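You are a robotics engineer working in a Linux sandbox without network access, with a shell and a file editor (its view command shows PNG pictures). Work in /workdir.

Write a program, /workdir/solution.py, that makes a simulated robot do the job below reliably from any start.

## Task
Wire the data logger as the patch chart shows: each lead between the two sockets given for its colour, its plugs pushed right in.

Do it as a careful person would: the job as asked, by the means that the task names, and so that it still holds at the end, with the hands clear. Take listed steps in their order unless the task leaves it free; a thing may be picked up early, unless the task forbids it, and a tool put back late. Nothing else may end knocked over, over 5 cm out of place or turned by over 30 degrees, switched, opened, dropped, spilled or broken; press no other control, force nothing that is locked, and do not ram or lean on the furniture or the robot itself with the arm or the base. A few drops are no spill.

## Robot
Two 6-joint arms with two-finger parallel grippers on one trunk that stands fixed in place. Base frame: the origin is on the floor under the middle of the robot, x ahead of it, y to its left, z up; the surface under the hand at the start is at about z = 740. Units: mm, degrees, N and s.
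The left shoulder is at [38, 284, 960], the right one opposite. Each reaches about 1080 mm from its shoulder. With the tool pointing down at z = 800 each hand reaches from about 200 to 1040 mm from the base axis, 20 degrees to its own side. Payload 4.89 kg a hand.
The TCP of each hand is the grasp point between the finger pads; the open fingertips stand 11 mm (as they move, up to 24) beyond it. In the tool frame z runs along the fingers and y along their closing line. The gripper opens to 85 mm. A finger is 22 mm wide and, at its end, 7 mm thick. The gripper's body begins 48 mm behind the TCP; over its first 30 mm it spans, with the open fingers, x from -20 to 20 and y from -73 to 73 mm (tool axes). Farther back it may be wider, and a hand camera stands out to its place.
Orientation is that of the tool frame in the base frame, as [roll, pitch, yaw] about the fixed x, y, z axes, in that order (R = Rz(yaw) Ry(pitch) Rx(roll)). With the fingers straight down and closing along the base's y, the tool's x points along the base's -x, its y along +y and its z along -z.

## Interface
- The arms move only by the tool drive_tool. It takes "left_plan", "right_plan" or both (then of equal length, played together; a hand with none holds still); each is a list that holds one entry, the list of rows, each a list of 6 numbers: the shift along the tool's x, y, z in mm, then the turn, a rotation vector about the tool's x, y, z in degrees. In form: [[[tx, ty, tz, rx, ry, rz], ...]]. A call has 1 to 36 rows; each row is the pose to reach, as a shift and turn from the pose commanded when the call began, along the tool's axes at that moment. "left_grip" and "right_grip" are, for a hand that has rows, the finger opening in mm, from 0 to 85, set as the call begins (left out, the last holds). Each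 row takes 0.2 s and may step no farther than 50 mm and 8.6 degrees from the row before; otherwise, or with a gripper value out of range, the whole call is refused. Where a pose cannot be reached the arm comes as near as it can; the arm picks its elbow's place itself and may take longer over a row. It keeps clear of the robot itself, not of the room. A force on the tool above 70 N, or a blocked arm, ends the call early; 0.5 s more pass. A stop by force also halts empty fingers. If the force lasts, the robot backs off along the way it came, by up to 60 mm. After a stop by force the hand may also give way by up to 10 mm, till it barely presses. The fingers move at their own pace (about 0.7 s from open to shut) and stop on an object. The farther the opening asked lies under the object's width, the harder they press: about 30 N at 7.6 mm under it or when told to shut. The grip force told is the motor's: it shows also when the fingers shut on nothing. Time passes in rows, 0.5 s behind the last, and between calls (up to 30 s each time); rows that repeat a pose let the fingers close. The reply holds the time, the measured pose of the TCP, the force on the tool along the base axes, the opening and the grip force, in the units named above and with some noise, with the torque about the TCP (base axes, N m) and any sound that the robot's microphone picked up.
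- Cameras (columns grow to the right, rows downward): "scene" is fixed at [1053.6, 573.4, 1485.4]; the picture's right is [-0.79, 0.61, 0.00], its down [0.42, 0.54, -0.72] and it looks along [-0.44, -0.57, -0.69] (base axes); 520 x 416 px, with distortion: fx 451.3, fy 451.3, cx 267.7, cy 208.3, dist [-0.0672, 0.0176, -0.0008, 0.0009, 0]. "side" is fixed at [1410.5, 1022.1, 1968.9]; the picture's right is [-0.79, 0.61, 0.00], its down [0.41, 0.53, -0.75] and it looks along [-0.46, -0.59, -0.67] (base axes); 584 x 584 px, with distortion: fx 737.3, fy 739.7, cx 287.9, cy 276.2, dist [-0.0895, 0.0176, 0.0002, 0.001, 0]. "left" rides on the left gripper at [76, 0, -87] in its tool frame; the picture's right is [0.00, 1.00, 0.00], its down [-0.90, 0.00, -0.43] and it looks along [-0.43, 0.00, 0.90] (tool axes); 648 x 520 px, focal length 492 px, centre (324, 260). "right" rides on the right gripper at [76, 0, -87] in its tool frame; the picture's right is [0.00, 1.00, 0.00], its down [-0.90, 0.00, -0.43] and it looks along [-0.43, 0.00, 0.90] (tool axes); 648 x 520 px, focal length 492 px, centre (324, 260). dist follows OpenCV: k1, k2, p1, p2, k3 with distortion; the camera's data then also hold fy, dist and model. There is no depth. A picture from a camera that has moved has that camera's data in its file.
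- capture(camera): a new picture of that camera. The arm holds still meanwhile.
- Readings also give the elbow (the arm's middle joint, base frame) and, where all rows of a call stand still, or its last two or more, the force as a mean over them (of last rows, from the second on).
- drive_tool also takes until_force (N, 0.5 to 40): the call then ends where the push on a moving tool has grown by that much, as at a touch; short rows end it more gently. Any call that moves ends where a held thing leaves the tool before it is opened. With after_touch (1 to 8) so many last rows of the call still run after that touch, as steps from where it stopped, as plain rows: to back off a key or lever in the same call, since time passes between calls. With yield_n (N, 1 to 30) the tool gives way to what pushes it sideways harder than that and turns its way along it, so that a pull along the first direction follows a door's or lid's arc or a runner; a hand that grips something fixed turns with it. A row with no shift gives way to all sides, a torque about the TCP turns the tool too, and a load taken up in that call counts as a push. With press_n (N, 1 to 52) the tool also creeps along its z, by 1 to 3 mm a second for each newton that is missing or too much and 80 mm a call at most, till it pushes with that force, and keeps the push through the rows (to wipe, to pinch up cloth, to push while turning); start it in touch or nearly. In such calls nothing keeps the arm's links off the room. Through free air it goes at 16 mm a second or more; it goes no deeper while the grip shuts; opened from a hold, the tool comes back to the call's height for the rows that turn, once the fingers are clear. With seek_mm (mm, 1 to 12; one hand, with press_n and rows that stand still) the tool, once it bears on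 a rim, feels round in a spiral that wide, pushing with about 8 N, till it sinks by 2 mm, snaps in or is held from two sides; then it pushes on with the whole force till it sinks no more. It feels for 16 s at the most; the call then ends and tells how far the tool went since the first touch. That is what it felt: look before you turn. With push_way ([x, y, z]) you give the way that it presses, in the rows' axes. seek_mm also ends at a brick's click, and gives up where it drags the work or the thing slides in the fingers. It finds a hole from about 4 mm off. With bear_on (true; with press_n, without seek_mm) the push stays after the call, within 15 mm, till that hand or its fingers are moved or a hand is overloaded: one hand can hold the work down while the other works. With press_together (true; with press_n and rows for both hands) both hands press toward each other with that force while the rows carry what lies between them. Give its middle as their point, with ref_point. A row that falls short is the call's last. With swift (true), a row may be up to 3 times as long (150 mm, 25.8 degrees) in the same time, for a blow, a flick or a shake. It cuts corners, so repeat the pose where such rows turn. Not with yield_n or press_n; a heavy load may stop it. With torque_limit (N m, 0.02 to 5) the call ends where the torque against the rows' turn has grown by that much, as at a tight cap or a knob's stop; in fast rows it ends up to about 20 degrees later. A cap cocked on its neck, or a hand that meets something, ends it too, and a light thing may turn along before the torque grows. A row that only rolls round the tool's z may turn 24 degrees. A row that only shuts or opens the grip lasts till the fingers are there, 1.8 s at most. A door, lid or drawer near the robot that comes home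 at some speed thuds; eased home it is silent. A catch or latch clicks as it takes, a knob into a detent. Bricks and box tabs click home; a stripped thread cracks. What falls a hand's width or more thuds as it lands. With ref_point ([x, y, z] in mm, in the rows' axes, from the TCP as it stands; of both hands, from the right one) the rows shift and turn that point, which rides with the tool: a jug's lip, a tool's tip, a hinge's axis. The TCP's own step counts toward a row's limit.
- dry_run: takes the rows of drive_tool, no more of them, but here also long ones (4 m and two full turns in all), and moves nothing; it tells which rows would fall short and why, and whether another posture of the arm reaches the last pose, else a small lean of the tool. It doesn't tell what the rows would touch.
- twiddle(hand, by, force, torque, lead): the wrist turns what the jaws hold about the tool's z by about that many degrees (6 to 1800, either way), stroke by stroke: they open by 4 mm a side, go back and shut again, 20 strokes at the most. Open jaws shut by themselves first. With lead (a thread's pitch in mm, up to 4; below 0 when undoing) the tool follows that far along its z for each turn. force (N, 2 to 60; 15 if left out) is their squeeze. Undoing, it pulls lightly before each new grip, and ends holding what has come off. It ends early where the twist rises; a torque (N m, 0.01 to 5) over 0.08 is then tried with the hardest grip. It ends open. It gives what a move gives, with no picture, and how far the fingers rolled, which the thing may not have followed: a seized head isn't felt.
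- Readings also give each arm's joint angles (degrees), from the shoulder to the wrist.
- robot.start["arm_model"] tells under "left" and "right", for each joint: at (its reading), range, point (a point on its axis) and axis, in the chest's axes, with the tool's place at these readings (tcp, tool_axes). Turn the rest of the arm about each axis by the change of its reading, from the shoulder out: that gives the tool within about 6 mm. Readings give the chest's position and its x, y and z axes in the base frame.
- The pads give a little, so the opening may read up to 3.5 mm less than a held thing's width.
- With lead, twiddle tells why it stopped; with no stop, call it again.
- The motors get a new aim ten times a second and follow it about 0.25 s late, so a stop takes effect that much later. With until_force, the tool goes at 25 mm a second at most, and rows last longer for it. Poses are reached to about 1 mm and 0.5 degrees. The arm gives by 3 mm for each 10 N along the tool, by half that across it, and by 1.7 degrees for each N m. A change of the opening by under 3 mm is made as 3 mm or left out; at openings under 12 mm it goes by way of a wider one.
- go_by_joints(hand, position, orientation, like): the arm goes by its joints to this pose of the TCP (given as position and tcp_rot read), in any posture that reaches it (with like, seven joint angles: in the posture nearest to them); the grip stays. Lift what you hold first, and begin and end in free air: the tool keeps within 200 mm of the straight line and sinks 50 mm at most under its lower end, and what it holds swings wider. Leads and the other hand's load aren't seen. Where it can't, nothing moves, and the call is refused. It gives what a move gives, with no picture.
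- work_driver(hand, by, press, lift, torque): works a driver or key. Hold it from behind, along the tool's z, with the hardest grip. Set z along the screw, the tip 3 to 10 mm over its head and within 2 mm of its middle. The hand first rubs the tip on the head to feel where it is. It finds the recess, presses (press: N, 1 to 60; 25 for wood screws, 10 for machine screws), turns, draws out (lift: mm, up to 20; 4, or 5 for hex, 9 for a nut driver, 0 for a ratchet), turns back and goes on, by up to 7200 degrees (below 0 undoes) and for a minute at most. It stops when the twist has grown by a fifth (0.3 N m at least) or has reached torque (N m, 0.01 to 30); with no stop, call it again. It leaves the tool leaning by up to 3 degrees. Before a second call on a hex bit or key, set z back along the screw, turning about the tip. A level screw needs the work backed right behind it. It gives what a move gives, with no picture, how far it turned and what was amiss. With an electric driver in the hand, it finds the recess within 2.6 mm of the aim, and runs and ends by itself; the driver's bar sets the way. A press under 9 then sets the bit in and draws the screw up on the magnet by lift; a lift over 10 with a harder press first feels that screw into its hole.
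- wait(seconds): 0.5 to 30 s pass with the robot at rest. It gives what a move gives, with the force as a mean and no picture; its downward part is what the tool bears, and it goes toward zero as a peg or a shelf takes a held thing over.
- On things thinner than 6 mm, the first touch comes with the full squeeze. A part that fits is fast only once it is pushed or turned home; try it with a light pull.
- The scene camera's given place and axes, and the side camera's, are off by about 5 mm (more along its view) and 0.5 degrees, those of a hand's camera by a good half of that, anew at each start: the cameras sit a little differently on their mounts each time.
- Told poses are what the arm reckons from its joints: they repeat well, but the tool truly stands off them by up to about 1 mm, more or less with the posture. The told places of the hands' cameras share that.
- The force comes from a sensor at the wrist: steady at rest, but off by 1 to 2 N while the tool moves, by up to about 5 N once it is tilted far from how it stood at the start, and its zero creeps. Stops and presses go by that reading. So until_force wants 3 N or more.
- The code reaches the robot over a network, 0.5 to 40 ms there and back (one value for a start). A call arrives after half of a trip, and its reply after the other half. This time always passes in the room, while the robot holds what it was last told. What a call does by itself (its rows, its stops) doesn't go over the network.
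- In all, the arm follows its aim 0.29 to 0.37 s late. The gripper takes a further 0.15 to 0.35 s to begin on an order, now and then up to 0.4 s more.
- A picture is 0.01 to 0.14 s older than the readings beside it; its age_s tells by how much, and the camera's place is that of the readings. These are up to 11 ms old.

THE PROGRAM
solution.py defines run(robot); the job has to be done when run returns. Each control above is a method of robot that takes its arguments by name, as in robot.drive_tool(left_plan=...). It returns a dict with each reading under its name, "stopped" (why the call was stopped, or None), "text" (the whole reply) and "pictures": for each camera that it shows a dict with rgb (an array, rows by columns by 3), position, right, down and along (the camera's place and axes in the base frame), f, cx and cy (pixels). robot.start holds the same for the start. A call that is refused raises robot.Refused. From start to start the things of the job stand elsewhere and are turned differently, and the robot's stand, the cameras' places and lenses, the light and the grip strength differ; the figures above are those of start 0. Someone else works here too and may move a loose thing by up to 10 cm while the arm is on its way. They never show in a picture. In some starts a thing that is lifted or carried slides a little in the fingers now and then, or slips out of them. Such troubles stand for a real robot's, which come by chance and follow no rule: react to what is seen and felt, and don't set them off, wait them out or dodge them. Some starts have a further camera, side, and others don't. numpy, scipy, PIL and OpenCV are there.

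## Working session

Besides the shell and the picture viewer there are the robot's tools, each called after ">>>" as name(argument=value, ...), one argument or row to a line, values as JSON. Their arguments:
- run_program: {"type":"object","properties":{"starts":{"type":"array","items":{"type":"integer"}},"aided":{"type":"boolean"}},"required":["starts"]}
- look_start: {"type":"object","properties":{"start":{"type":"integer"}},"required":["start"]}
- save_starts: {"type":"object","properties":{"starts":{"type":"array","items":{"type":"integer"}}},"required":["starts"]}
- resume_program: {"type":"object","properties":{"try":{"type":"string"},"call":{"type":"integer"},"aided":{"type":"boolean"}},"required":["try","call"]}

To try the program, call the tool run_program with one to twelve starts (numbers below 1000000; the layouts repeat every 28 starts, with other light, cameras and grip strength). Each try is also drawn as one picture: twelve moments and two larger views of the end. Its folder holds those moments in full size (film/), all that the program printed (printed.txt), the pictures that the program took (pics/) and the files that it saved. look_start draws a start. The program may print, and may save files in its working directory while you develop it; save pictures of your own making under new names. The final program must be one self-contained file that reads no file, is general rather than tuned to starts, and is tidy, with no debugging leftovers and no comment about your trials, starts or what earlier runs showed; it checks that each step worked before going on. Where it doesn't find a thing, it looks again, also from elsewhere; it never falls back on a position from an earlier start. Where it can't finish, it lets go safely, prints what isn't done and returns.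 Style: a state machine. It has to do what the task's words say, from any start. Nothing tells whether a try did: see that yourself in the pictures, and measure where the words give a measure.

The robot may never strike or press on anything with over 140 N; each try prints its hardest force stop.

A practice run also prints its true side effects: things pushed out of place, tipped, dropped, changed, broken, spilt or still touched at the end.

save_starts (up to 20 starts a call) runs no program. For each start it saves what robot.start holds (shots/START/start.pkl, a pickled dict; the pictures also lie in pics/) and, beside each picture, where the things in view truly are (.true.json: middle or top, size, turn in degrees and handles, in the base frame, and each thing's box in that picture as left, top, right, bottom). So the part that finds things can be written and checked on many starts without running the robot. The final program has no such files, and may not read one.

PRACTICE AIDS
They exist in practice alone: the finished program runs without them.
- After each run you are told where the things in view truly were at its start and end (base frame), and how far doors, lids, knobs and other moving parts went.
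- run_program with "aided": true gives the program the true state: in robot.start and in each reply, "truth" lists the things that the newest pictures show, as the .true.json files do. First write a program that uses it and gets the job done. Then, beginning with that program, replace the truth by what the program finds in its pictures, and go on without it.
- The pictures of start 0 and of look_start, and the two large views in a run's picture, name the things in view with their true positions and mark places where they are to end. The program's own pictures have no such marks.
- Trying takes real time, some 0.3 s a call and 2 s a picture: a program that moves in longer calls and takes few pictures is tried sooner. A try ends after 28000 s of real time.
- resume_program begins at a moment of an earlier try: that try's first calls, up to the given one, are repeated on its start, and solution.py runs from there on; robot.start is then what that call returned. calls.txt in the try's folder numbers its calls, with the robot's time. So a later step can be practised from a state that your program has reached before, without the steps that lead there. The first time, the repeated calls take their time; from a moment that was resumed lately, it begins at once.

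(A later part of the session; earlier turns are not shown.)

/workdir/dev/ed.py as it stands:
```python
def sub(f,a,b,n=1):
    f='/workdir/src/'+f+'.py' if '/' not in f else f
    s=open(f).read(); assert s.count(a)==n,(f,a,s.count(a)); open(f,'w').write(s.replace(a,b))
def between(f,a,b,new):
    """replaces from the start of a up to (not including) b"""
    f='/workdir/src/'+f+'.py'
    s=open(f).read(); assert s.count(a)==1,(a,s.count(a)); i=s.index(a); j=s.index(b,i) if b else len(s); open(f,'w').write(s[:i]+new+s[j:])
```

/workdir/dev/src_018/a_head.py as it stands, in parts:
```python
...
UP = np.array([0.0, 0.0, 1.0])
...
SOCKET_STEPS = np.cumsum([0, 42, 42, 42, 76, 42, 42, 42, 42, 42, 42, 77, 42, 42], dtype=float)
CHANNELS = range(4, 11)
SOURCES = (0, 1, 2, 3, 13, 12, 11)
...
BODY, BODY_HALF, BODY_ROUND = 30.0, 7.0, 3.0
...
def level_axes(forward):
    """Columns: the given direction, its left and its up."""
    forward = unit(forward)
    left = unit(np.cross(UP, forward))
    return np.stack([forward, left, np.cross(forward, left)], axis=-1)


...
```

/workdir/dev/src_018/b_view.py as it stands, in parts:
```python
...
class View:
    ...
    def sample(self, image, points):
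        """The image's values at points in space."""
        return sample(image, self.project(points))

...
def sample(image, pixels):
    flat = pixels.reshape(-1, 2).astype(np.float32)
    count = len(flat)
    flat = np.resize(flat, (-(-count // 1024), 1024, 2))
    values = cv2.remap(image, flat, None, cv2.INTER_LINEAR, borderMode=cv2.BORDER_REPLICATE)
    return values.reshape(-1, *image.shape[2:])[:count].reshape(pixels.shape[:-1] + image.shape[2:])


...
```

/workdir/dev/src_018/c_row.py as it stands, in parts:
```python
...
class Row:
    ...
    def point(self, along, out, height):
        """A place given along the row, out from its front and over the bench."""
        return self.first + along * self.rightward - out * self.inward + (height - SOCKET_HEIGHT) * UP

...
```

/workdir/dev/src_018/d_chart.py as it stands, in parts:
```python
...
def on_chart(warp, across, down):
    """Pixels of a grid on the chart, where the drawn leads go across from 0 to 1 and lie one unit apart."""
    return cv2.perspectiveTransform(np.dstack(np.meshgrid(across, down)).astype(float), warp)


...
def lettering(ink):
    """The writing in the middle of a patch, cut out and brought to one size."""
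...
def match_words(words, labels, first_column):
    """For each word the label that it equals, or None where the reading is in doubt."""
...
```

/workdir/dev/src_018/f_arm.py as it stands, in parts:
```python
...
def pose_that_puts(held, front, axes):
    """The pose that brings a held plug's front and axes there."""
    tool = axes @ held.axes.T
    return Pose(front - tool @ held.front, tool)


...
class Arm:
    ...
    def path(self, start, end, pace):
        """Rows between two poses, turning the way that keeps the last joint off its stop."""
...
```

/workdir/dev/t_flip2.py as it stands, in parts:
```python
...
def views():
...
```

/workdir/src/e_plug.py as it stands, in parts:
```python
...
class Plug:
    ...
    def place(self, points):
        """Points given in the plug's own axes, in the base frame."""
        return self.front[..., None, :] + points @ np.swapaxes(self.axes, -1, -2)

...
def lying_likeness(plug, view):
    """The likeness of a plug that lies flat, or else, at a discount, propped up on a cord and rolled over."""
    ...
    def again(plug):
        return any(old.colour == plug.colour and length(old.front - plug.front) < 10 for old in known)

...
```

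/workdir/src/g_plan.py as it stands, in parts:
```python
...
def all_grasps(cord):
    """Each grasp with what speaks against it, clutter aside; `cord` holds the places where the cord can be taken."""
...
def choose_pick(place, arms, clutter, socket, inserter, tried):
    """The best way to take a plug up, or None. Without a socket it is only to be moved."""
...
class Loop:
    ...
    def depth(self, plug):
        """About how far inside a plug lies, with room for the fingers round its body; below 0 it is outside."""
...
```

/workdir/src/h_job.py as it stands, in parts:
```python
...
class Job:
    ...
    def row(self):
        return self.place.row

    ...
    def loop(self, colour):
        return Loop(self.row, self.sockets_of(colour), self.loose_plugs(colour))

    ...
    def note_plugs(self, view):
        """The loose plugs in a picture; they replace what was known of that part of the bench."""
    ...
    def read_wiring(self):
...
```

```bash
cd /workdir && cat > /tmp/e4.py <<'EOF'
import sys; sys.path.insert(0,'/workdir/dev')
from ed import sub, between
sub('d_chart','"""For each word the label that it equals, or None where the reading is in doubt."""','"""For each word the label that it equals, and by how much that beats the next best reading."""')
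between('d_chart','    sure = np.sort(own)[1] > 0.55',None,'''    return chosen, -swapped[~np.eye(len(own), dtype=bool)].max() * (np.sort(own)[1] > 0.55)


def read_chart(view, warp, lines, labels):
    """Socket by socket the colour that belongs in it, and how clear the reading is."""
    wiring, clarity = {}, np.inf
    for sockets, across, first_column in ((SOURCES, (-0.62, -0.01), 0), (CHANNELS, (1.01, 1.5), 88)):
        words = []
        for line in lines.values():
            pixels = on_chart(warp, np.arange(*across, 1 / 300), line + np.arange(-0.7, 0.5, 1 / 55))
            words.append(lettering(-sample(view.rgb.mean(axis=2), pixels)))
        chosen, margin = match_words(words, [labels[socket] for socket in sockets], first_column)
        wiring.update({sockets[label]: colour for label, colour in zip(chosen, lines)})
        clarity = min(clarity, margin)
    return tuple(wiring[socket] for socket in sorted(wiring)), clarity
''')
sub('h_job','''    def read_wiring(self):
        for along, distance, way in ((310, 620, 0), (310, 520, 10), (420, 600, -10), (200, 600, 20)):
''','''    def read_wiring(self):
        """Reads the chart, from other sides too, until one reading is clear or several doubtful ones agree."""
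        readings = Counter()
        for along, distance, way in ((310, 620, 0), (310, 520, 10), (420, 600, -10), (200, 600, 20), (380, 520, 0)):
''')
between('h_job','            self.wiring = labels and read_chart','        return self.finish\n\n    def survey','''            if labels is None:
                continue
            colours, clarity = read_chart(chart_view, *chart, labels)
            readings[colours] += clarity
            if readings[colours] > 0.12:
                self.wiring = dict(enumerate(colours))
                for view in views[:3]:
                    self.note_plugs(view)
                return self.survey
''')
sub('e_plug','''            if lying_likeness(plug, view) > 0.7 - 0.1 * max(view.sample(view.glare, middle + BODY_HALF * UP), again(plug)):
''','''            excuse = max(view.sample(view.glare, middle + BODY_HALF * UP), again(plug))
            if lying_likeness(plug, view) > 0.7 - 0.1 * excuse:
''')
sub('g_plan','''            share = np.linalg.norm([aside / ((right - left) / 2 + room), out / (self.reach + room)], self.fullness, 0)
''','''            share = np.linalg.norm([aside / ((right - left) / 2 + room), out / (self.reach + room)], self.fullness, 0)
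''')
sub('g_plan','''    return costs + sum(weight * np.interp(loop.depth(rests), (-16, -6, 0, 60), (0, 0.15, 1, 2)) for weight, loop in loops)
''','''    for weight, loop in loops:
        costs += weight * np.interp(loop.depth(rests), (-16, -6, 0, 60), (0, 0.15, 1, 2))
    return costs
''')
sub('h_job','"""The loops that a lead\'s plugs keep out of, with their weights: those to come before it, and those in place."""','"""The loops that a lead\'s plugs keep out of, with weights: those to come before it, and those in place."""')
sub('h_job','''        return min(itertools.permutations(leads), key=lambda order: sum(map(harms.get, itertools.combinations(order, 2))))
''','''        return min(itertools.permutations(leads),
                   key=lambda order: sum(harms[pair] for pair in itertools.combinations(order, 2)))
''')
sub('h_job','''        self.pick = self.inserter and choose_pick(self.place, self.arms, self.clutter, self.socket, self.inserter, tried)
''','''        self.pick = choose_pick(self.place, self.arms, self.clutter, self.socket, self.inserter, tried)
''')
sub('h_job','''        self.trail = [pose_that_puts(self.held, self.row.point(SOCKET_STEPS[socket], 90, 45), level_axes(self.row.inward))]
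''','''        self.trail = [pose_that_puts(self.held, self.row.point(SOCKET_STEPS[socket], 90, 45),
                                     level_axes(self.row.inward))]
''')
sub('g_plan','''    grasps, costs = zip(*all_grasps(clutter.handles))
''','''    if inserter is None:
        return None
    grasps, costs = zip(*all_grasps(clutter.handles))
''')
EOF
python /tmp/e4.py; awk 'length>120{print FILENAME": "FNR": "$0}' src/*.py; sed -n 1,45p src/h_job.py;  sed -n 205,385p src/h_job.py
```

```text
src/g_plan.py: 332:     return np.min([np.where(taker.reaches(poses, 15.0), 3.0 * rank + np.maximum(70 - taker.posture(poses).spare, 0) / 50,


# ---------------------------------------------------------------- the job

class Job:
    """The state machine: each state is a method that returns the next one, or None at the end.

    A finished lead's loop buries the loose plugs in front of its sockets. So the leads go in the order that buries
    the fewest, and these are first laid aside. A lead that crosses another may be hooked into it, so it is lifted
    free on the way to its first socket; so is one whose second plug couldn't stay where it lies.
    """

    def __init__(self, robot):
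        self.arms = Arm(robot, "left"), Arm(robot, "right")
        self.arm, self.place, self.sightings, self.wiring, self.order = self.arms[0], None, [], {}, []
        self.loose, self.tried, self.loose_fits, self.contacts, self.far_sockets = [], [], set(), set(), set()
        self.attempts, self.setbacks, self.searches, self.moves_aside = (Counter() for _ in range(4))
        self.draws, self.pushes, self.pulls = Counter(), Counter(), Counter()
        self.insertions, self.spurned = {}, {colour: [] for colour in COLOURS}
        self.looks, self.inspections, self.stirred, self.hanging, self.snagged = 0, 0, True, False, False
        self.plug = self.socket = self.inserter = self.clutter = self.pick = self.rest = None
        self.held = self.seat = self.row_here = self.trail = self.side = None

    @property
    def row(self):
        return self.place.row

    def sockets_of(self, colour):
        return sorted(socket for socket in self.wiring if self.wiring[socket] == colour)

    def empty_sockets(self, colour):
        return [socket for socket in self.sockets_of(colour) if socket not in self.place.seated]

    def loose_plugs(self, colour):
        return [plug for plug in self.loose if plug.colour == colour]

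    def loop(self, colour):
        return Loop(self.row, self.sockets_of(colour), self.loose_plugs(colour))

    def loops_around(self, colour):
        """The loops that a lead's plugs keep out of, with weights: those to come before it, and those in place."""
        earlier = itertools.takewhile(lambda lead: lead != colour, self.open_leads())
        return ([(6.0, self.loop(lead)) for lead in earlier]
                + [(0.8, self.loop(lead)) for lead in self.order if not self.empty_sockets(lead)])

            return 30 * blocked + sum(1 + depth / 25 for depth in depths if depth > 0)

        leads = [self.wiring[source] for source in SOURCES]
        harms = {pair: harm(*pair) for pair in itertools.permutations(leads, 2)}
        return min(itertools.permutations(leads),
                   key=lambda order: sum(harms[pair] for pair in itertools.combinations(order, 2)))

    # ------------------------------------------------------------ states: choosing the next plug

    def open_leads(self):
        """In their order, but a lead that is begun comes first, and a stubborn one waits."""
        leads = [lead for lead in self.order if self.empty_sockets(lead) and self.attempts[lead] < MOST_ATTEMPTS]
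        return sorted(leads, key=lambda lead: (self.attempts[lead] // 18, len(self.empty_sockets(lead))))

    def mate(self, plug):
        return next((other for other in self.loose_plugs(plug.colour) if other is not plug), None)

    def awkward(self, plug):
        """Whether a plug is out of reach, or well inside a loop that is there or will be before its turn."""
        return (not within_reach(self.arms, plug)
                or any(loop.depth(plug) > 8 for _, loop in self.loops_around(plug.colour)))

    def onward(self, socket):
        """1 where the other socket of its lead lies to the right of this one, else -1."""
        return 1 if socket == self.sockets_of(self.wiring[socket])[0] else -1

    def bend(self, plug, socket):
        """1 where the cord bends to the right on its way to the mate, else -1. It keeps that bend of itself."""
        mate = self.mate(plug)
        if mate is None:
            return self.onward(socket)
        return 1 if (plug.at(-BOOT_END) - mate.at(-BOOT_END)) @ (plug.axes + mate.axes)[:, 1] > 0 else -1

    def trouble(self, plug, socket):
        """What speaks against leaving the mate where it lies: it would be covered or dragged, or it is awkward."""
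        mate = self.mate(plug)
        if mate is None:
            return 0.0
        here, there = (self.row.along(each.at(-BOOT_END)) for each in (plug, mate))
        target = SOCKET_STEPS[socket]
        drag = length(mate.at(-BOOT_END) - self.row.point(target, PIN + AIM_OUT + BOOT_END, 0)) - (CORD - 90)
        return 3.0 * ((target - here) * np.sign(there - here) > 15) + max(drag, 0.0) / 30 + 5.0 * self.awkward(mate)

    def crossers(self, lead):
        """The loose plugs of the untouched leads that cross this one."""
        return [plug for plug in self.loose
                if frozenset((lead, plug.colour)) in self.contacts and len(self.empty_sockets(plug.colour)) == 2]

    def must_hang(self, plug, socket):
        """Whether the lead has to be lifted free on the way to this socket, and still can be."""
        lead = plug.colour
        return (len(self.empty_sockets(lead)) == 2 and self.draws[lead] < 3 and socket not in self.far_sockets
                and bool(self.crossers(lead) or self.trouble(plug, socket) > 2.5))

    def hanging_cost(self, plug, socket):
        """A lead lifted by the end next to a crossing takes the other one along; and its mate needs room to land."""
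        side, here = self.bend(plug, socket), self.row.along(plug.at(-BOOT_END))
        hooked = any((here - self.row.along(other.at(-BOOT_END))) * side > 0 for other in self.crossers(plug.colour))
        crowd = sum(abs(self.row.along(other.front) - SOCKET_STEPS[socket] - 90 * side) < 60
                    for other in self.loose if other.colour != plug.colour)
        return 2.5 + 2.0 * hooked + 1.2 * crowd

    def best_pair(self, lead):
        """The plug of a lead that goes in next and its socket, or None."""
        def cost(pair):
            plug, socket = pair
            return ((self.hanging_cost if self.must_hang(*pair) else self.trouble)(*pair)
                    + twist_cost(self.sockets_of(lead)) * (self.bend(*pair) != self.onward(socket))
                    + abs(SOCKET_STEPS[socket] - self.row.along(plug.front)) / 300 + 3 * (socket in self.far_sockets)
                    + 6 * self.awkward(plug) + 4 * (len(self.tries(plug)) // 3))

        return min(itertools.product(self.loose_plugs(lead), self.empty_sockets(lead)), key=cost, default=None)

    def can_be_freed(self, plug):
        """Whether a plug may be buried, since its mate can pull it out."""
        return self.mate(plug) is not None and not self.awkward(self.mate(plug))

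    def in_the_way(self, lead):
        """Plugs that this lead's loop would bury, the outermost first, but for those that are hard to move."""
        def stays(plug):
            moves = self.moves_aside[lead, plug.colour]
            hard = self.tries(plug) or moves > 1 or not within_reach(self.arms, plug)
            return (depth(plug) <= 14 * moves or moves > 4 or len(self.tries(plug)) > 2
                    or hard and self.can_be_freed(plug))

        depth = self.loop(lead).depth
        return sorted((plug for plug in self.loose if plug.colour != lead and not stays(plug)), key=depth)

    def unseen(self):
        """The leads with a loose plug whose place isn't known, as long as it is worth looking for it."""
        leads = self.open_leads()
        return [lead for lead in leads if len(self.loose_plugs(lead)) < len(self.empty_sockets(lead))
                and (self.searches[lead] < 3 or lead == leads[0] and not self.loose_plugs(lead))]

    def next_errand(self):
        """The plug to take next and its socket, which is None where it is only to be laid aside; or None."""
        lead = self.open_leads()[0]
        return next(((plug, None) for plug in self.in_the_way(lead)), None) or self.best_pair(lead)

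    def can_unplug(self, socket):
        return socket not in self.far_sockets and self.pulls[socket] < 2

    def choose(self):
        if not self.open_leads():
            return self.inspect
        if self.stirred:
            return self.survey
        lead = self.open_leads()[0]
        for self.socket in self.place.seated.intersection(self.sockets_of(lead)):
            if self.setbacks[lead] > 4 and self.can_unplug(self.socket):
                return self.unplug
        if self.unseen():
            return self.search
        self.plug, self.socket = self.next_errand()
        self.attempts[lead] += 0.5 if self.socket is None else 1
        self.setbacks[lead] += self.socket is not None
        return self.study

    def search(self):
        """Looks over the bench for a lead's plugs, from its sockets outward, each time from another side."""
        self.use(self.arms[0])
        lead = self.unseen()[0]
        way, tilt = ((0, 10), (25, 22), (-25, 5), (-45, 22))[self.searches[lead] % 4]
        self.searches[lead] += 1
        known = [self.row.along(plug.front) for plug in self.loose_plugs(lead)]
        middle = np.mean(known or SOCKET_STEPS[self.sockets_of(lead)])
        for aside, out in ((0, 160), (-190, 160), (190, 160), (0, 60), (-380, 160), (380, 160), (0, 270)):
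            if -130 < middle + aside < SOCKET_STEPS[-1] + 160:
                self.note_plugs(self.look_at(self.row.point(middle + aside, out, 0), 290, way, tilt))
            if len(self.loose_plugs(lead)) == len(self.empty_sockets(lead)):
                return self.choose
        self.attempts[lead] += 3 * (lead == self.open_leads()[0])
        self.setbacks[lead] += 2
        return self.choose

    def study(self):
        """Looks closely at the plug and what lies around it, and decides how to take it."""
        self.use(self.arms[0])
        way, tilt = ((0, 5), (25, 12), (-25, 0))[self.looks % 3]
        self.looks += 1
        view = self.look_at(self.plug.at(-BOOT_END), 230, way, tilt)
        plugs = self.note_plugs(view)
        if all(length(plug.front - self.plug.front) > 10 for plug in plugs):
            self.tried.append((self.plug.at(-BODY / 2), None))
        errand = self.open_leads() and not self.unseen() and self.next_errand()
        if not errand or not any(errand[0] is plug for plug in plugs) or length(errand[0].front - self.plug.front) > 75:
            return self.choose
        self.plug, self.socket = errand

        others = list({id(plug): plug for plug in self.loose + plugs if plug is not self.plug}.values())
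        self.clutter = Clutter(view, self.plug, others + self.place.standing() + self.place.standing(20.0))
        self.note_contacts(self.clutter)
        if self.socket is None:
            self.moves_aside[self.open_leads()[0], self.plug.colour] += 1
        else:
            self.hanging, self.side = self.must_hang(self.plug, self.socket), self.bend(self.plug, self.socket)
        self.inserter = self.arms[0] if self.socket is None else inserting_arm(self.place, self.arms, self.socket)
        tried = list(filter(None, self.tries(self.plug)))
        self.pick = choose_pick(self.place, self.arms, self.clutter, self.socket, self.inserter, tried)
        self.tried.append((self.plug.at(-BODY / 2), self.pick and self.pick.grasp))
        if self.pick is None:
            return self.choose
        return self.approach if self.pick.direct else self.find_rest

    def find_rest(self):
        """Looks for a place to lay the plug, where it is out of the way or can be taken better."""
        anchors = [self.row.sockets[socket] - BOOT_END * self.row.inward
                   for socket in self.sockets_of(self.plug.colour) if socket in self.place.seated]
        aside = self.socket is None
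        wishes = (anchors, self.loops_around(self.plug.colour), 1 if aside else 3 + self.setbacks[self.plug.colour],
                  self.spurned[self.plug.colour])
        takers = self.inserter, self.arms[0]
        self.rest = choose_rest(self.place, self.pick, takers, self.clutter, *wishes)
        if self.rest:
            clutter = Clutter(self.look_at(self.rest.at(-BOOT_END), 320, 0, 0), self.plug, self.clutter.others)
            self.rest = choose_rest(self.place, self.pick, takers, clutter, *wishes)
        if self.rest is None or aside and self.row.out(self.rest.front) > SAFE_OUT and self.can_be_freed(self.plug):
            return self.choose
        self.spurned[self.plug.colour].append(self.rest.at(-BODY / 2))
        return self.approach
```

```bash
cd /workdir && ls && wc -l src/*.py && cat src/a_head.py src/h_job.py
```

```text
dev
pics
runs
shots
solution.py
src
start0
view
   113 src/a_head.py
   115 src/b_view.py
   138 src/c_row.py
   123 src/d_chart.py
   238 src/e_plug.py
   152 src/f_arm.py
   409 src/g_plan.py
   727 src/h_job.py
  2015 total
"""Wires the data logger as its patch chart shows.

A hand camera finds the row of sockets and reads the chart by comparing its words with the labels on the boxes.
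Then plug after plug is looked for, gripped, measured in the hand, pushed home and checked.
Lengths are in mm, angles in degrees, forces in N; vectors are in the base frame unless their name says otherwise.
"""
import itertools
from collections import Counter
from dataclasses import dataclass, replace
from functools import cache, cached_property

import cv2
import numpy as np
from scipy.optimize import least_squares, linear_sum_assignment
from scipy.spatial.transform import Rotation

UP = np.array([0.0, 0.0, 1.0])
BENCH_Z = 740.0

# The boxes: sockets from left to right as one faces them, the logger's channels, and the sources from the ends inward.
SOCKET_STEPS = np.cumsum([0, 42, 42, 42, 76, 42, 42, 42, 42, 42, 42, 77, 42, 42], dtype=float)
CHANNELS = range(4, 11)
SOURCES = (0, 1, 2, 3, 13, 12, 11)
SOCKET_HEIGHT, BOX_HEIGHT, BOX_DEPTH, BOX_END = 32.0, 64.0, 50.0, 34.0
RING_RADIUS, HOLE_RADIUS = 9.0, 3.5

# The chart: a drawn lead's length, the step from one to the next, and in these units the card with its stand.
CHART_UNITS = np.array([194.0, 35.0, 0.0])
CHART_CORNERS = np.array([(-0.64, -1.85, 0.0), (1.55, 8.7, 0.0)])

# A plug, along its axis from the front of its body: the pin ahead, the square body and the dark boot behind.
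PIN, PIN_RADIUS = 30.0, 3.0
BODY, BODY_HALF, BODY_ROUND = 30.0, 7.0, 3.0
BOOT_END, BOOT_RADII = 40.0, (4.5, 2.8)
CORD, CORD_RADIUS = 340.0, 2.0
HUES = {"red": 0, "orange": 24, "yellow": 52, "green": 135, "blue": 218, "purple": 274}
COLOURS = (*HUES, "grey")

# An arm: the left shoulder from the chest, and the links from there to the TCP.
SHOULDER = np.array([60.0, 420.0, 0.0])
UPPER_ARM, FOREARM, WRIST_OFFSET, WRIST_LINK, TOOL_LENGTH = 425.0, 392.2, 133.3, 99.7, 242.0
LINK_RADIUS = 72.0

# The hand: its camera's place, and the picture's right, down and way ahead as columns, in the tool's axes.
CAMERA_PLACE = np.array([76.5, 0.0, -86.8])
CAMERA_AXES = np.array([[0.0, -0.903, -0.43], [1.0, 0.0, 0.0], [0.0, -0.43, 0.903]])
CAMERA_TILT = 25.5

# The work: the last look over a plug, the pin's tip at the look before a socket, the opening that lets a plug go.
HOVER, AIM_OUT, AIM_UP, RELEASE = 65.0, 35.0, 22.0, 21.0

# Over the bench: the empty hand on its way, and the cord's end when a lead hangs free.
TRAVEL_HEIGHT, HANG_HEIGHT = 115.0, 480.0

# Out from the boxes: how far a plug is safe from falling, how far its boot may be laid at need, the bench's edge.
SAFE_OUT, OUTMOST, BENCH_EDGE = 195.0, 275.0, 300.0

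# The gap that counts as pushed right in, the gap from which a plug counts as jammed, and the tries for a lead.
HOME_GAP, JAMMED_GAP, MOST_ATTEMPTS = 0.9, 12.0, 30


def fingertip(opening):
    """How far the fingertips stand beyond the TCP."""
    return float(np.interp(opening, (0, 14, 28, 45, 65, 85), (24.0, 24.0, 23.5, 22.0, 18.0, 11.0)))


# ---------------------------------------------------------------- geometry

def unit(vector):
    vector = np.asarray(vector, float)
    return vector / np.maximum(np.linalg.norm(vector, axis=-1, keepdims=True), 1e-9)


def length(vector):
    return float(np.linalg.norm(vector))


def turn(axis, degrees):
    return Rotation.from_rotvec(unit(axis) * degrees, degrees=True).as_matrix()


def angle_between(first, second):
    """The angle between two orientations."""
    return float(np.degrees(Rotation.from_matrix(first.T @ second).magnitude()))


def heading(vector):
    return float(np.degrees(np.arctan2(vector[1], vector[0])))


def direction(degrees):
    """The level unit vector of a heading."""
    radians = np.radians(degrees)
    return np.stack([np.cos(radians), np.sin(radians), 0 * radians], axis=-1)


def wrap(degrees):
    return (degrees + 180.0) % 360.0 - 180.0


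def level_axes(forward):
    """Columns: the given direction, its left and its up."""
    forward = unit(forward)
    left = unit(np.cross(UP, forward))
    return np.stack([forward, left, np.cross(forward, left)], axis=-1)


def tool_axes(forward, pitch, roll=0.0):
    """Fingers down and closing across `forward`, camera ahead; then pitched forward and rolled about `forward`."""
    axes = level_axes(forward)
    return axes @ turn([1, 0, 0], roll) @ turn([0, 1, 0], -pitch) @ np.diag([1.0, -1.0, -1.0])




# ---------------------------------------------------------------- the job

class Job:
    """The state machine: each state is a method that returns the next one, or None at the end.

    A finished lead's loop buries the loose plugs in front of its sockets. So the leads go in the order that buries
    the fewest, and these are first laid aside. A lead that crosses another may be hooked into it, so it is lifted
    free on the way to its first socket; so is one whose second plug couldn't stay where it lies.
    """

    def __init__(self, robot):
        self.arms = Arm(robot, "left"), Arm(robot, "right")
        self.arm, self.place, self.sightings, self.wiring, self.order = self.arms[0], None, [], {}, []
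        self.loose, self.tried, self.loose_fits, self.contacts, self.far_sockets = [], [], set(), set(), set()
        self.attempts, self.setbacks, self.searches, self.moves_aside = (Counter() for _ in range(4))
        self.draws, self.pushes, self.pulls = Counter(), Counter(), Counter()
        self.insertions, self.spurned = {}, {colour: [] for colour in COLOURS}
        self.looks, self.inspections, self.stirred, self.hanging, self.snagged = 0, 0, True, False, False
        self.plug = self.socket = self.inserter = self.clutter = self.pick = self.rest = None
        self.held = self.seat = self.row_here = self.trail = self.side = None

    @property
    def row(self):
        return self.place.row

    def sockets_of(self, colour):
        return sorted(socket for socket in self.wiring if self.wiring[socket] == colour)

    def empty_sockets(self, colour):
        return [socket for socket in self.sockets_of(colour) if socket not in self.place.seated]

    def loose_plugs(self, colour):
        return [plug for plug in self.loose if plug.colour == colour]

    def loop(self, colour):
        return Loop(self.row, self.sockets_of(colour), self.loose_plugs(colour))

    def loops_around(self, colour):
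        """The loops that a lead's plugs keep out of, with weights: those to come before it, and those in place."""
        earlier = itertools.takewhile(lambda lead: lead != colour, self.open_leads())
        return ([(6.0, self.loop(lead)) for lead in earlier]
                + [(0.8, self.loop(lead)) for lead in self.order if not self.empty_sockets(lead)])

    def tries(self, plug):
        """The grasps that have been tried on a plug where it lies; None for each time that there was none to try."""
        return [grasp for place, grasp in self.tried if length(place - plug.at(-BODY / 2)) < 10]

    # ------------------------------------------------------------ moving and looking

    def raised(self, pose, height):
        return pose.shifted(UP * max(self.row.bench + height - pose.position[2], 0.0))

    def doorstep(self):
        """The pose, well in front of the chart, by which an arm comes to the boxes and leaves them."""
        return Pose(self.row.point(SOCKET_STEPS[-1] - 100, 150, 280), tool_axes(self.row.inward, 10))

    def park(self, arm):
        rest = Pose(np.array([300.0, 330.0 * arm.side, 1250.0]), tool_axes([-1, 0, 0], 0))
        if self.place:
            arm.move(self.raised(arm.pose, TRAVEL_HEIGHT), self.doorstep(), rest)
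        else:
            arm.move(arm.pose.shifted((rest.position - arm.pose.position) * UP), rest)

    def use(self, arm):
        """Changes to this arm; its camera's place is measured on the sockets the first time."""
        if arm is not self.arm:
            self.park(self.arm)
            self.arm = arm
            arm.move(self.doorstep())
        if not arm.calibrated:
            sightings = []
            for along, distance, way, tilt in ((400, 280, 0, 30), (250, 260, 25, 28), (330, 170, 0, 15)):
                view = self.look_at(self.row.point(along, 20, 20), distance, way, tilt)
                sightings += [(view, rings) for rings in [measure_rings(view, self.row, 9.0)] if rings]
            if sightings:
                _, arm.mount = fit_row(sightings, self.row, arm.mount, free_row=False)
            arm.calibrated = True

    def travel(self, pose, opening):
        """Takes the empty hand to a pose, over the boxes and the cords."""
        if self.snagged:
            self.rise_clear()
        stations = self.raised(self.arm.pose, TRAVEL_HEIGHT), self.raised(pose, TRAVEL_HEIGHT), pose
        return self.arm.move(*stations, grip=opening)

    def look_at(self, target, distance, way, tilt):
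        """A picture of the target from as nearly this side as the arm can reach."""
        changes = sorted(itertools.product((0, 20, -20, 40, -40, 60, -60), (0, 10, 20), (0, 40, 80, 160)),
                         key=lambda change: abs(change[0]) / 20 + change[1] / 8 + change[2] / 20)
        for swing, lean, nearer in changes:
            aim = target + nearer * unit((self.arm.shoulder - target) * [1, 1, 0])
            pose = viewing_pose(aim, distance, self.row.yaw + way + swing, tilt + lean)
            if self.place.fits(self.arm, pose, 85):
                self.travel(pose, 85)
                break
        return self.arm.look()

    def note_plugs(self, view):
        """The loose plugs in a picture; they replace what was known of that part of the bench."""
        plugs = self.place.lying(view, self.loose)
        known = plugs + [old for old in self.loose if not in_sight(old, view, self.row)
                         and all(length(old.at(-BODY / 2) - new.at(-BODY / 2)) > 15 for new in plugs)]
        self.loose = [plug for colour in COLOURS
                      for plug in [plug for plug in known if plug.colour == colour][:len(self.empty_sockets(colour))]]
        return plugs

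    def note_contacts(self, clutter):
        self.contacts |= {frozenset((clutter.plug.colour, other)) for other in clutter.touching(self.row)}

    def guarded(self, *stations, pace=10.0, force=14.0):
        """Moves with a plug in the hand; False if its cord caught on something or the plug was lost."""
        for station in stations:
            while not self.arm.move(station, pace=pace, until_force=force):
                if "left the tool" not in self.arm.stopped or self.arm.width < 1.0:
                    return False
        return True

    def pose_at(self, gap, height=0.0):
        """The pose that holds the plug's body this far before the socket."""
        front = self.row_here.sockets[self.socket] - gap * self.row.inward + height * UP
        return pose_that_puts(self.held, front, self.seat)

    def gap(self):
        return self.row_here.out(self.arm.pose.holding(self.held).front)

    def plug_in(self, view, socket):
        """The plug that stands in a socket in this picture, or None."""
        self.row_here = row_nearby(view, self.row)
        home = Plug(self.row_here.sockets[socket], level_axes(self.row.inward), self.wiring[socket])
        plug = best_match(home, view, -np.arange(-1.0, PIN - 4), (-1.5, 0, 1.5), [0], (-30, -15, 0, 15, 30), [0], [0])
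        plug = fit_plug(plug, [view], (2, 1, 0.3, 5, 1, 1))
        return plug if likeness(plug, view) > 0.4 and colour_of(plug, view) == plug.colour else None

    # ------------------------------------------------------------ states: getting to know the bench

    def find_boxes(self):
        self.park(self.arms[1])
        for x, y, way, pitch in ((680, 380, -90, 78), (680, 250, -90, 70), (520, 380, -70, 78), (680, 450, -105, 84)):
            self.arm.move(Pose(np.array([x, y, 1060.0]), tool_axes(direction(way), pitch)), grip=85)
            view = self.arm.look()
            row = find_row(view)
            if row and len(measure_rings(view, row, 9.0)) > 5:
                self.place = Workplace(row)
                self.refine_row(view)
                return self.read_wiring
        return self.finish

    def refine_row(self, view):
        rings = measure_rings(view, self.row, 9.0)
        if rings:
            self.sightings.append((view, rings))
            self.place.row, self.arm.mount = fit_row(self.sightings, self.row, self.arm.mount)

    def read_wiring(self):
        """Reads the chart, from other sides too, until one reading is clear or several doubtful ones agree."""
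        readings = Counter()
        for along, distance, way in ((310, 620, 0), (310, 520, 10), (420, 600, -10), (200, 600, 20), (380, 520, 0)):
            chart_view = self.look_at(self.row.point(along, -170, 110), distance, way, 54)
            self.refine_row(chart_view)
            chart = find_chart(chart_view)
            if chart is None:
                continue
            views = []
            for place, reach, side, tilt in (((80, 40, 10), 280, 35, 28), ((310, 40, 10), 270, 0, 30),
                                             ((540, 40, 10), 280, -35, 28), ((330, 10, 20), 180, 0, 15)):
                views.append(self.look_at(self.row.point(*place), reach, side + way, tilt))
                self.refine_row(views[-1])
            for view in (chart_view, *views):
                view.remount(self.arm.mount)
            self.arm.calibrated, self.place.card = True, Card(chart_view, chart[0])
            labels = socket_labels(views, self.row)
            if labels is None:
                continue
            colours, clarity = read_chart(chart_view, *chart, labels)
            readings[colours] += clarity
            if readings[colours] > 0.12:
                self.wiring = dict(enumerate(colours))
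                for view in views[:3]:
                    self.note_plugs(view)
                return self.survey
        return self.finish

    def survey(self):
        """Looks down on the loose leads, for their plugs and for where their cords cross."""
        self.use(self.arms[0])
        for along in (560, 320, 80):
            if any(abs(self.row.along(plug.front) - along) < 180 for plug in self.loose) or not self.place.seated:
                view = self.look_at(self.row.point(along, 170, 0), 400, 0, 8)
                for plug in self.note_plugs(view):
                    self.note_contacts(Clutter(view, plug))
        self.far_sockets = {socket for socket in set(self.wiring) - self.place.seated
                            if inserting_arm(self.place, self.arms[:1], socket) is None}
        self.order, self.stirred = self.best_order(), False
        return self.choose

    def best_order(self):
        """The order of the leads that buries the fewest loose plugs and leaves every socket within reach."""
< truncated lines 331-556 >
...f cord_between_fingers(plug, view, grasp) or (pick.direct and arm.width > 15.2):
                return self.let_go
            self.held = arm.pose.held(plug)
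        self.loose, self.looks = [plug for plug in self.loose if plug is not self.plug], 0
        return self.lift

    def lift(self):
        """Draws the plug out from under the cords that lie on it and raises it; what stays on the pin is tipped off."""
        arm, pick = self.arm, self.pick
        ahead = self.clutter.crossings[self.clutter.crossings > pick.grasp.along]
        start, needed = arm.pose.shifted(1.5 * UP), PIN + 12 - ahead.min() if len(ahead) else 0.0
        back = np.clip(OUTMOST + 40 - self.row.out(self.plug.at(-BOOT_END)), 0.0, needed)
        if not self.guarded(start.shifted(-back * pick.plug.forward)):
            back = 0.0
            self.guarded(start)
        if not self.guarded(arm.pose.shifted(30 * UP)):
            return self.put_down
        self.trail = [arm.pose]
        tipped = Pose(arm.pose.position + 25 * UP, turn(pick.plug.axes[:, 1], 40) @ arm.pose.axes)
        if back < needed - 10 and self.place.fits(arm, tipped, 2 * BODY_HALF):
            self.guarded(tipped, self.trail[0])
        if not pick.direct:
            return self.shift
        return self.draw_out if self.hanging else self.carry

    def hang(self, along, out, height, way=0.0):
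        return self.guarded(hanging_pose(self.place, self.arm, self.held, self.row.point(along, out, height), way))

    def draw_out(self):
        """Lifts the lead by this plug until it hangs free of the cords that it crossed."""
        colour = self.plug.colour
        self.draws[colour] += 1
        self.stirred = True
        along = np.mean([self.row.along(plug.at(-BOOT_END)) for plug in (self.plug, *self.loose_plugs(colour))])
        if not all(self.hang(along, 170, height) for height in (200, 350, HANG_HEIGHT)):
            return self.take_back
        self.contacts = {pair for pair in self.contacts if colour not in pair}
        return self.land

    def land(self):
        """Looks for room and lowers the dangling plug there: onto its pin, then tipped outward, the cord in a bow."""
        row, colour = self.row, self.plug.colour
        second = next(socket for socket in self.empty_sockets(colour) if socket != self.socket)
        middle = SOCKET_STEPS[self.socket] + 80 * self.side
        away = 1 if middle < 400 else -1
        self.hang(middle + 240 * away, 280, HANG_HEIGHT, way=35 * away)
        self.loose = [plug for plug in self.loose if plug.colour != colour]
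        takers = self.arms[::-1] if second in self.far_sockets else self.arms[:1]
        clutter = Clutter(self.arm.look(), self.plug, self.loose)
        mate = choose_landing(row, takers, clutter, self.loops_around(colour), [self.socket, second], self.side)
        self.loose.append(mate)
        along, out = row.along(mate.front), row.out(mate.front)
        side = np.sign(SOCKET_STEPS[self.socket] - along)
        path = ((0, -40, HANG_HEIGHT), (0, -40, 420), (0, -10, 370), (0, 50, 300), (30, 90, 220), (110, 70, 150))
        if all(self.hang(along + side * aside, out + outward, height) for aside, outward, height in path):
            return self.carry
        return self.take_back

    def shift(self):
        """Takes the plug over its resting place, so that it comes down backward and lies straight."""
        over = pose_that_puts(self.held, self.rest.front + 35 * UP + 12 * self.rest.forward, self.rest.axes)
        if self.guarded(over):
            self.guarded(pose_that_puts(self.held, self.rest.front + 6 * UP, self.rest.axes))
        return self.put_down

    def put_down(self):
        """Lowers the plug onto the bench where it is."""
        plug = self.arm.pose.holding(self.held)
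        front = plug.front * [1, 1, 0] + (self.row.bench + BODY_HALF + 0.5) * UP
        self.plug = Plug(front, level_axes(plug.forward * [1, 1, 0]), plug.colour)
        self.guarded(self.arm.pose.shifted(front - plug.front), pace=5, force=6)
        self.loose.insert(0, self.plug)
        self.let_go()
        self.note_plugs(self.look_at(self.plug.at(-BODY), 260, 0, 5))
        return self.choose

    def let_go(self):
        """Opens and draws back; far enough to feel a cord on the fingers, where they held more than a plug's body."""
        arm = self.arm
        clean = self.pick.grasp.on_body and abs(arm.width - 2 * BODY_HALF) < 1.2
        arm.grip(max(self.pick.grasp.opening, arm.width + 7))
        self.retreat(above(arm.pose, HOVER))
        if not clean:
            self.rise_clear()
        return self.choose

    def rise_clear(self):
        """Goes higher than a cord could follow."""
        high = self.arm.drawn_in(self.raised(self.arm.pose, 240))
        if self.place.fits(self.arm, high, self.arm.width, spare=0.0):
            self.retreat(high)

    def retreat(self, *stations):
        """Takes the open hand away. A cord that has caught on it is given slack, and the fingers tip to shed it."""
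        arm, row = self.arm, self.row
        for inward, side, pitch in ((25, 0, 5), (0, 0, -15), (15, 30, 5), (15, -30, 5), (-25, 0, 35)):
            self.snagged = not arm.move(*stations, pace=8, until_force=10)
            if not self.snagged:
                return
            position = arm.pose.position + inward * row.inward + side * row.rightward
            position[2] = max(position[2] - 25, row.bench + 45)
            slack = Pose(position, tool_axes(row.inward, pitch))
            if self.place.fits(arm, slack, arm.width):
                arm.move(slack, pace=8, until_force=14)
            stations = [above(arm.pose, HOVER)]

    # ------------------------------------------------------------ states: putting it in

    def carry(self):
        """Goes inward before it goes along the row, which keeps the cord off the plugs that wait farther out."""
        arm, row = self.arm, self.row
        self.row_here, self.seat = row, self.place.seat(arm, self.held, self.socket)
        if self.seat is None:
            return self.take_back
        plug, over = arm.pose.holding(self.held), self.pose_at(PIN + AIM_OUT, 45)
        height = 85.0 if len(self.empty_sockets(plug.colour)) == 1 else 130.0
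        inward = pose_that_puts(self.held, row.point(row.along(plug.front), min(row.out(plug.front), 110), height),
                                plug.axes)
        for station in (inward if arm.reaches(inward) else self.raised(arm.pose, 100), over):
            if not self.guarded(station):
                return self.take_back
            self.trail.append(station)
        return self.aim if self.guarded(self.pose_at(PIN + AIM_OUT, AIM_UP)) else self.take_back

    def take_back(self):
        """Brings the plug back the way it came."""
        if self.arm.width < BODY_HALF:
            return self.let_go
        self.guarded(*reversed(self.trail))
        return self.put_down

    def measure_held(self):
        """Measures the socket and the held plug in one picture; False if the plug isn't there."""
        arm = self.arm
        view, expected = arm.look(), arm.pose.holding(self.held)
        self.row_here = row_nearby(view, self.row)
        plug = best_match(expected, view, np.arange(-8, 8.1), [0], (-4, -2, 0, 2, 4), [0], (-10, 0, 10), [0])
        plug = fit_plug(plug, [view], (3, 1, 1.0, 0.1, 2.5, 1.5), expected)
        if arm.width < BODY_HALF or likeness(plug, view) < 0.35:
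            return False
        self.held = arm.pose.held(plug)
        return True

    def aim(self):
        if not self.measure_held():
            return self.take_back
        self.seat = self.place.seat(self.arm, self.held, self.socket, start=(PIN + 10, 4))
        self.insertions[self.socket] = self.pick, self.held, self.seat, self.side
        return self.take_back if self.seat is None else self.enter

    def enter(self):
        """Brings the pin into the hole, and feels for the hole where the pin meets the rim."""
        arm, gate = self.arm, self.pose_at(PIN + 3)
        arm.snapped = False
        if not arm.move(self.pose_at(PIN + 10, 4), gate, pace=6, until_force=10):
            return self.withdraw
        arm.settle(gate)
        arm.move(self.pose_at(PIN - 16), pace=3, until_force=9)
        if self.gap() > PIN - 8:
            arm.move(arm.pose.shifted((self.gap() - PIN - 1.5) * self.row.inward))
            arm.drive([arm.aim] * 2, press_n=14, seek_mm=6, push_way=list(self.row.inward @ arm.aim.axes))
        return self.withdraw if self.gap() > PIN - 8 else self.push

    def withdraw(self):
        self.arm.move(self.arm.pose.shifted(min(self.gap() - PIN - 15, 0) * self.row.inward), pace=8)
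        return self.take_back

    def push(self):
        """Pushes harder each time, until the plug is heard to snap in. One that jams on the way is taken anew."""
        arm = self.arm
        arm.push(self.row.inward, self.gap() + 14, until_force=36)
        for distance in (16, 19):
            if not arm.snapped and self.gap() < JAMMED_GAP:
                arm.push(self.row.inward, distance)
        if arm.snapped or arm.width < BODY_HALF + 5:
            return self.check
        plug = self.plug_in(arm.look(), self.socket)
        if plug:
            self.held = arm.pose.held(plug)
        return self.withdraw if self.gap() > JAMMED_GAP else self.check

    def check(self):
        """Lets go and looks whether the plug stands in its socket, and how far."""
        self.arm.grip(RELEASE)
        self.retreat(*self.way_off(self.arm.pose))
        self.plug = self.plug_in(self.arm.look(), self.socket) or self.second_look(self.socket)
        if self.plug is None:
            self.place.seated.discard(self.socket)
            return self.choose
        self.stirred |= self.empty_sockets(self.plug.colour) == [self.socket]
        self.place.seated.add(self.socket)
        self.setbacks[self.plug.colour] = 0
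        return self.judge()

    def way_off(self, pose):
        """The stations by which the open fingers leave a plug in its socket."""
        forward, _, up = self.seat.T
        return pose.shifted(14 * up - 4 * forward), pose.shifted(45 * up - 35 * forward)

    def second_look(self, socket):
        for way in (0, 30, -30):
            plug = self.plug_in(self.look_at(self.row.sockets[socket] - 20 * self.row.inward, 190, way, 18), socket)
            if plug:
                return plug
        return None

    def judge(self):
        """The next state, now that the plug has been seen in its socket."""
        pushes = self.pushes[self.socket]
        self.loose_fits.discard(self.socket)
        if self.row_here.out(self.plug.front) < HOME_GAP + 0.2 * min(pushes, 3):
            return self.choose
        self.loose_fits.add(self.socket)
        self.pushes[self.socket] += 1
        if pushes == 3 and self.can_unplug(self.socket):
            return self.unplug
        return self.reseat if pushes < 7 else self.choose

    def reseat(self):
        """Takes a plug that isn't right in by its boot, so that the fingers push on the back of its body."""
        plug = Plug(self.plug.front, level_axes(self.row.inward), self.plug.colour)
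        gap = self.row_here.out(plug.front)
        for arm, pitch in itertools.product(self.arms, (30, 22, 40, 15)):
            axes = tool_axes(plug.forward, pitch)
            self.held = Pose(plug.at(-BODY - 2) - UP - axes @ [11, 0, fingertip(RELEASE)], axes).held(plug)
            self.seat = self.place.seat(arm, self.held, self.socket, gap, start=(gap + 20, 40))
            if self.seat is not None:
                break
        else:
            return self.choose
        self.use(arm)
        pose = self.pose_at(gap)
        self.travel(above(pose, HOVER), RELEASE)
        if not arm.move(pose, pace=5, until_force=8):
            return self.check
        arm.grip(0)
        arm.snapped = False
        return self.push

    def unplug(self):
        """Pulls a plug out again: one that won't go home, or one whose mate can't be got at, to lift the lead free."""
        socket, colour = self.socket, self.wiring[self.socket]
        self.pulls[socket] += 1
        self.pick, self.held, self.seat, self.side = self.insertions[socket]
        self.use(self.pick.arm)
        arm, self.plug = self.arm, self.second_look(socket)
        if self.plug is None:
            self.place.seated.discard(socket)
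            return self.choose
        pose = self.pose_at(self.row_here.out(self.plug.front))
        near, far = self.way_off(pose)
        self.travel(far, RELEASE)
        if not arm.move(near, pose, pace=5, until_force=8):
            return self.check
        arm.grip(0)
        arm.move(pose.shifted(-(PIN + 15) * self.row.inward), pace=3)
        arm.move(self.pose_at(PIN + AIM_OUT, AIM_UP), pace=10, until_force=14)
        if not self.measure_held():
            return self.check
        self.place.seated.discard(socket)
        self.searches[colour] = self.setbacks[colour] = 0
        self.trail = [pose_that_puts(self.held, self.row.point(SOCKET_STEPS[socket], 90, 45),
                                     level_axes(self.row.inward))]
        return self.draw_out if len(self.empty_sockets(colour)) == 2 else self.carry

    # ------------------------------------------------------------ states: the end

    def inspect(self):
        """Looks at every socket once more; what has come loose meanwhile is done again."""
        self.inspections += 1
        if self.inspections > 5:
            return self.finish
        self.use(self.arms[0])
        for group in np.array_split(np.arange(len(SOCKET_STEPS)), 4):
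            view = self.look_at(self.row.sockets[group].mean(axis=0) - 20 * self.row.inward, 220, 0, 18)
            for self.socket in sorted(self.place.seated.intersection(group)):
                self.plug = self.plug_in(view, self.socket)
                if self.plug is None or self.row_here.out(self.plug.front) > HOME_GAP:
                    self.plug = self.second_look(self.socket)
                if self.plug is None:
                    self.place.seated.discard(self.socket)
                    return self.choose
                state = self.judge()
                if state != self.choose:
                    return state
        return self.finish

    def finish(self):
        self.park(self.arm)
        if not self.wiring:
            print("Not done: the boxes or the chart could not be made out, so no lead is plugged in.")
        for socket, colour in sorted(self.wiring.items()):
            if socket not in self.place.seated:
                print(f"Not done: socket {socket + 1} from the left lacks its {colour} plug.")
            elif socket in self.loose_fits:
                print(f"Not done: the {colour} plug in socket {socket + 1} from the left isn't right in.")


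def run(robot):
    job = Job(robot)
    state = job.find_boxes
    while state:
        state = state()
```

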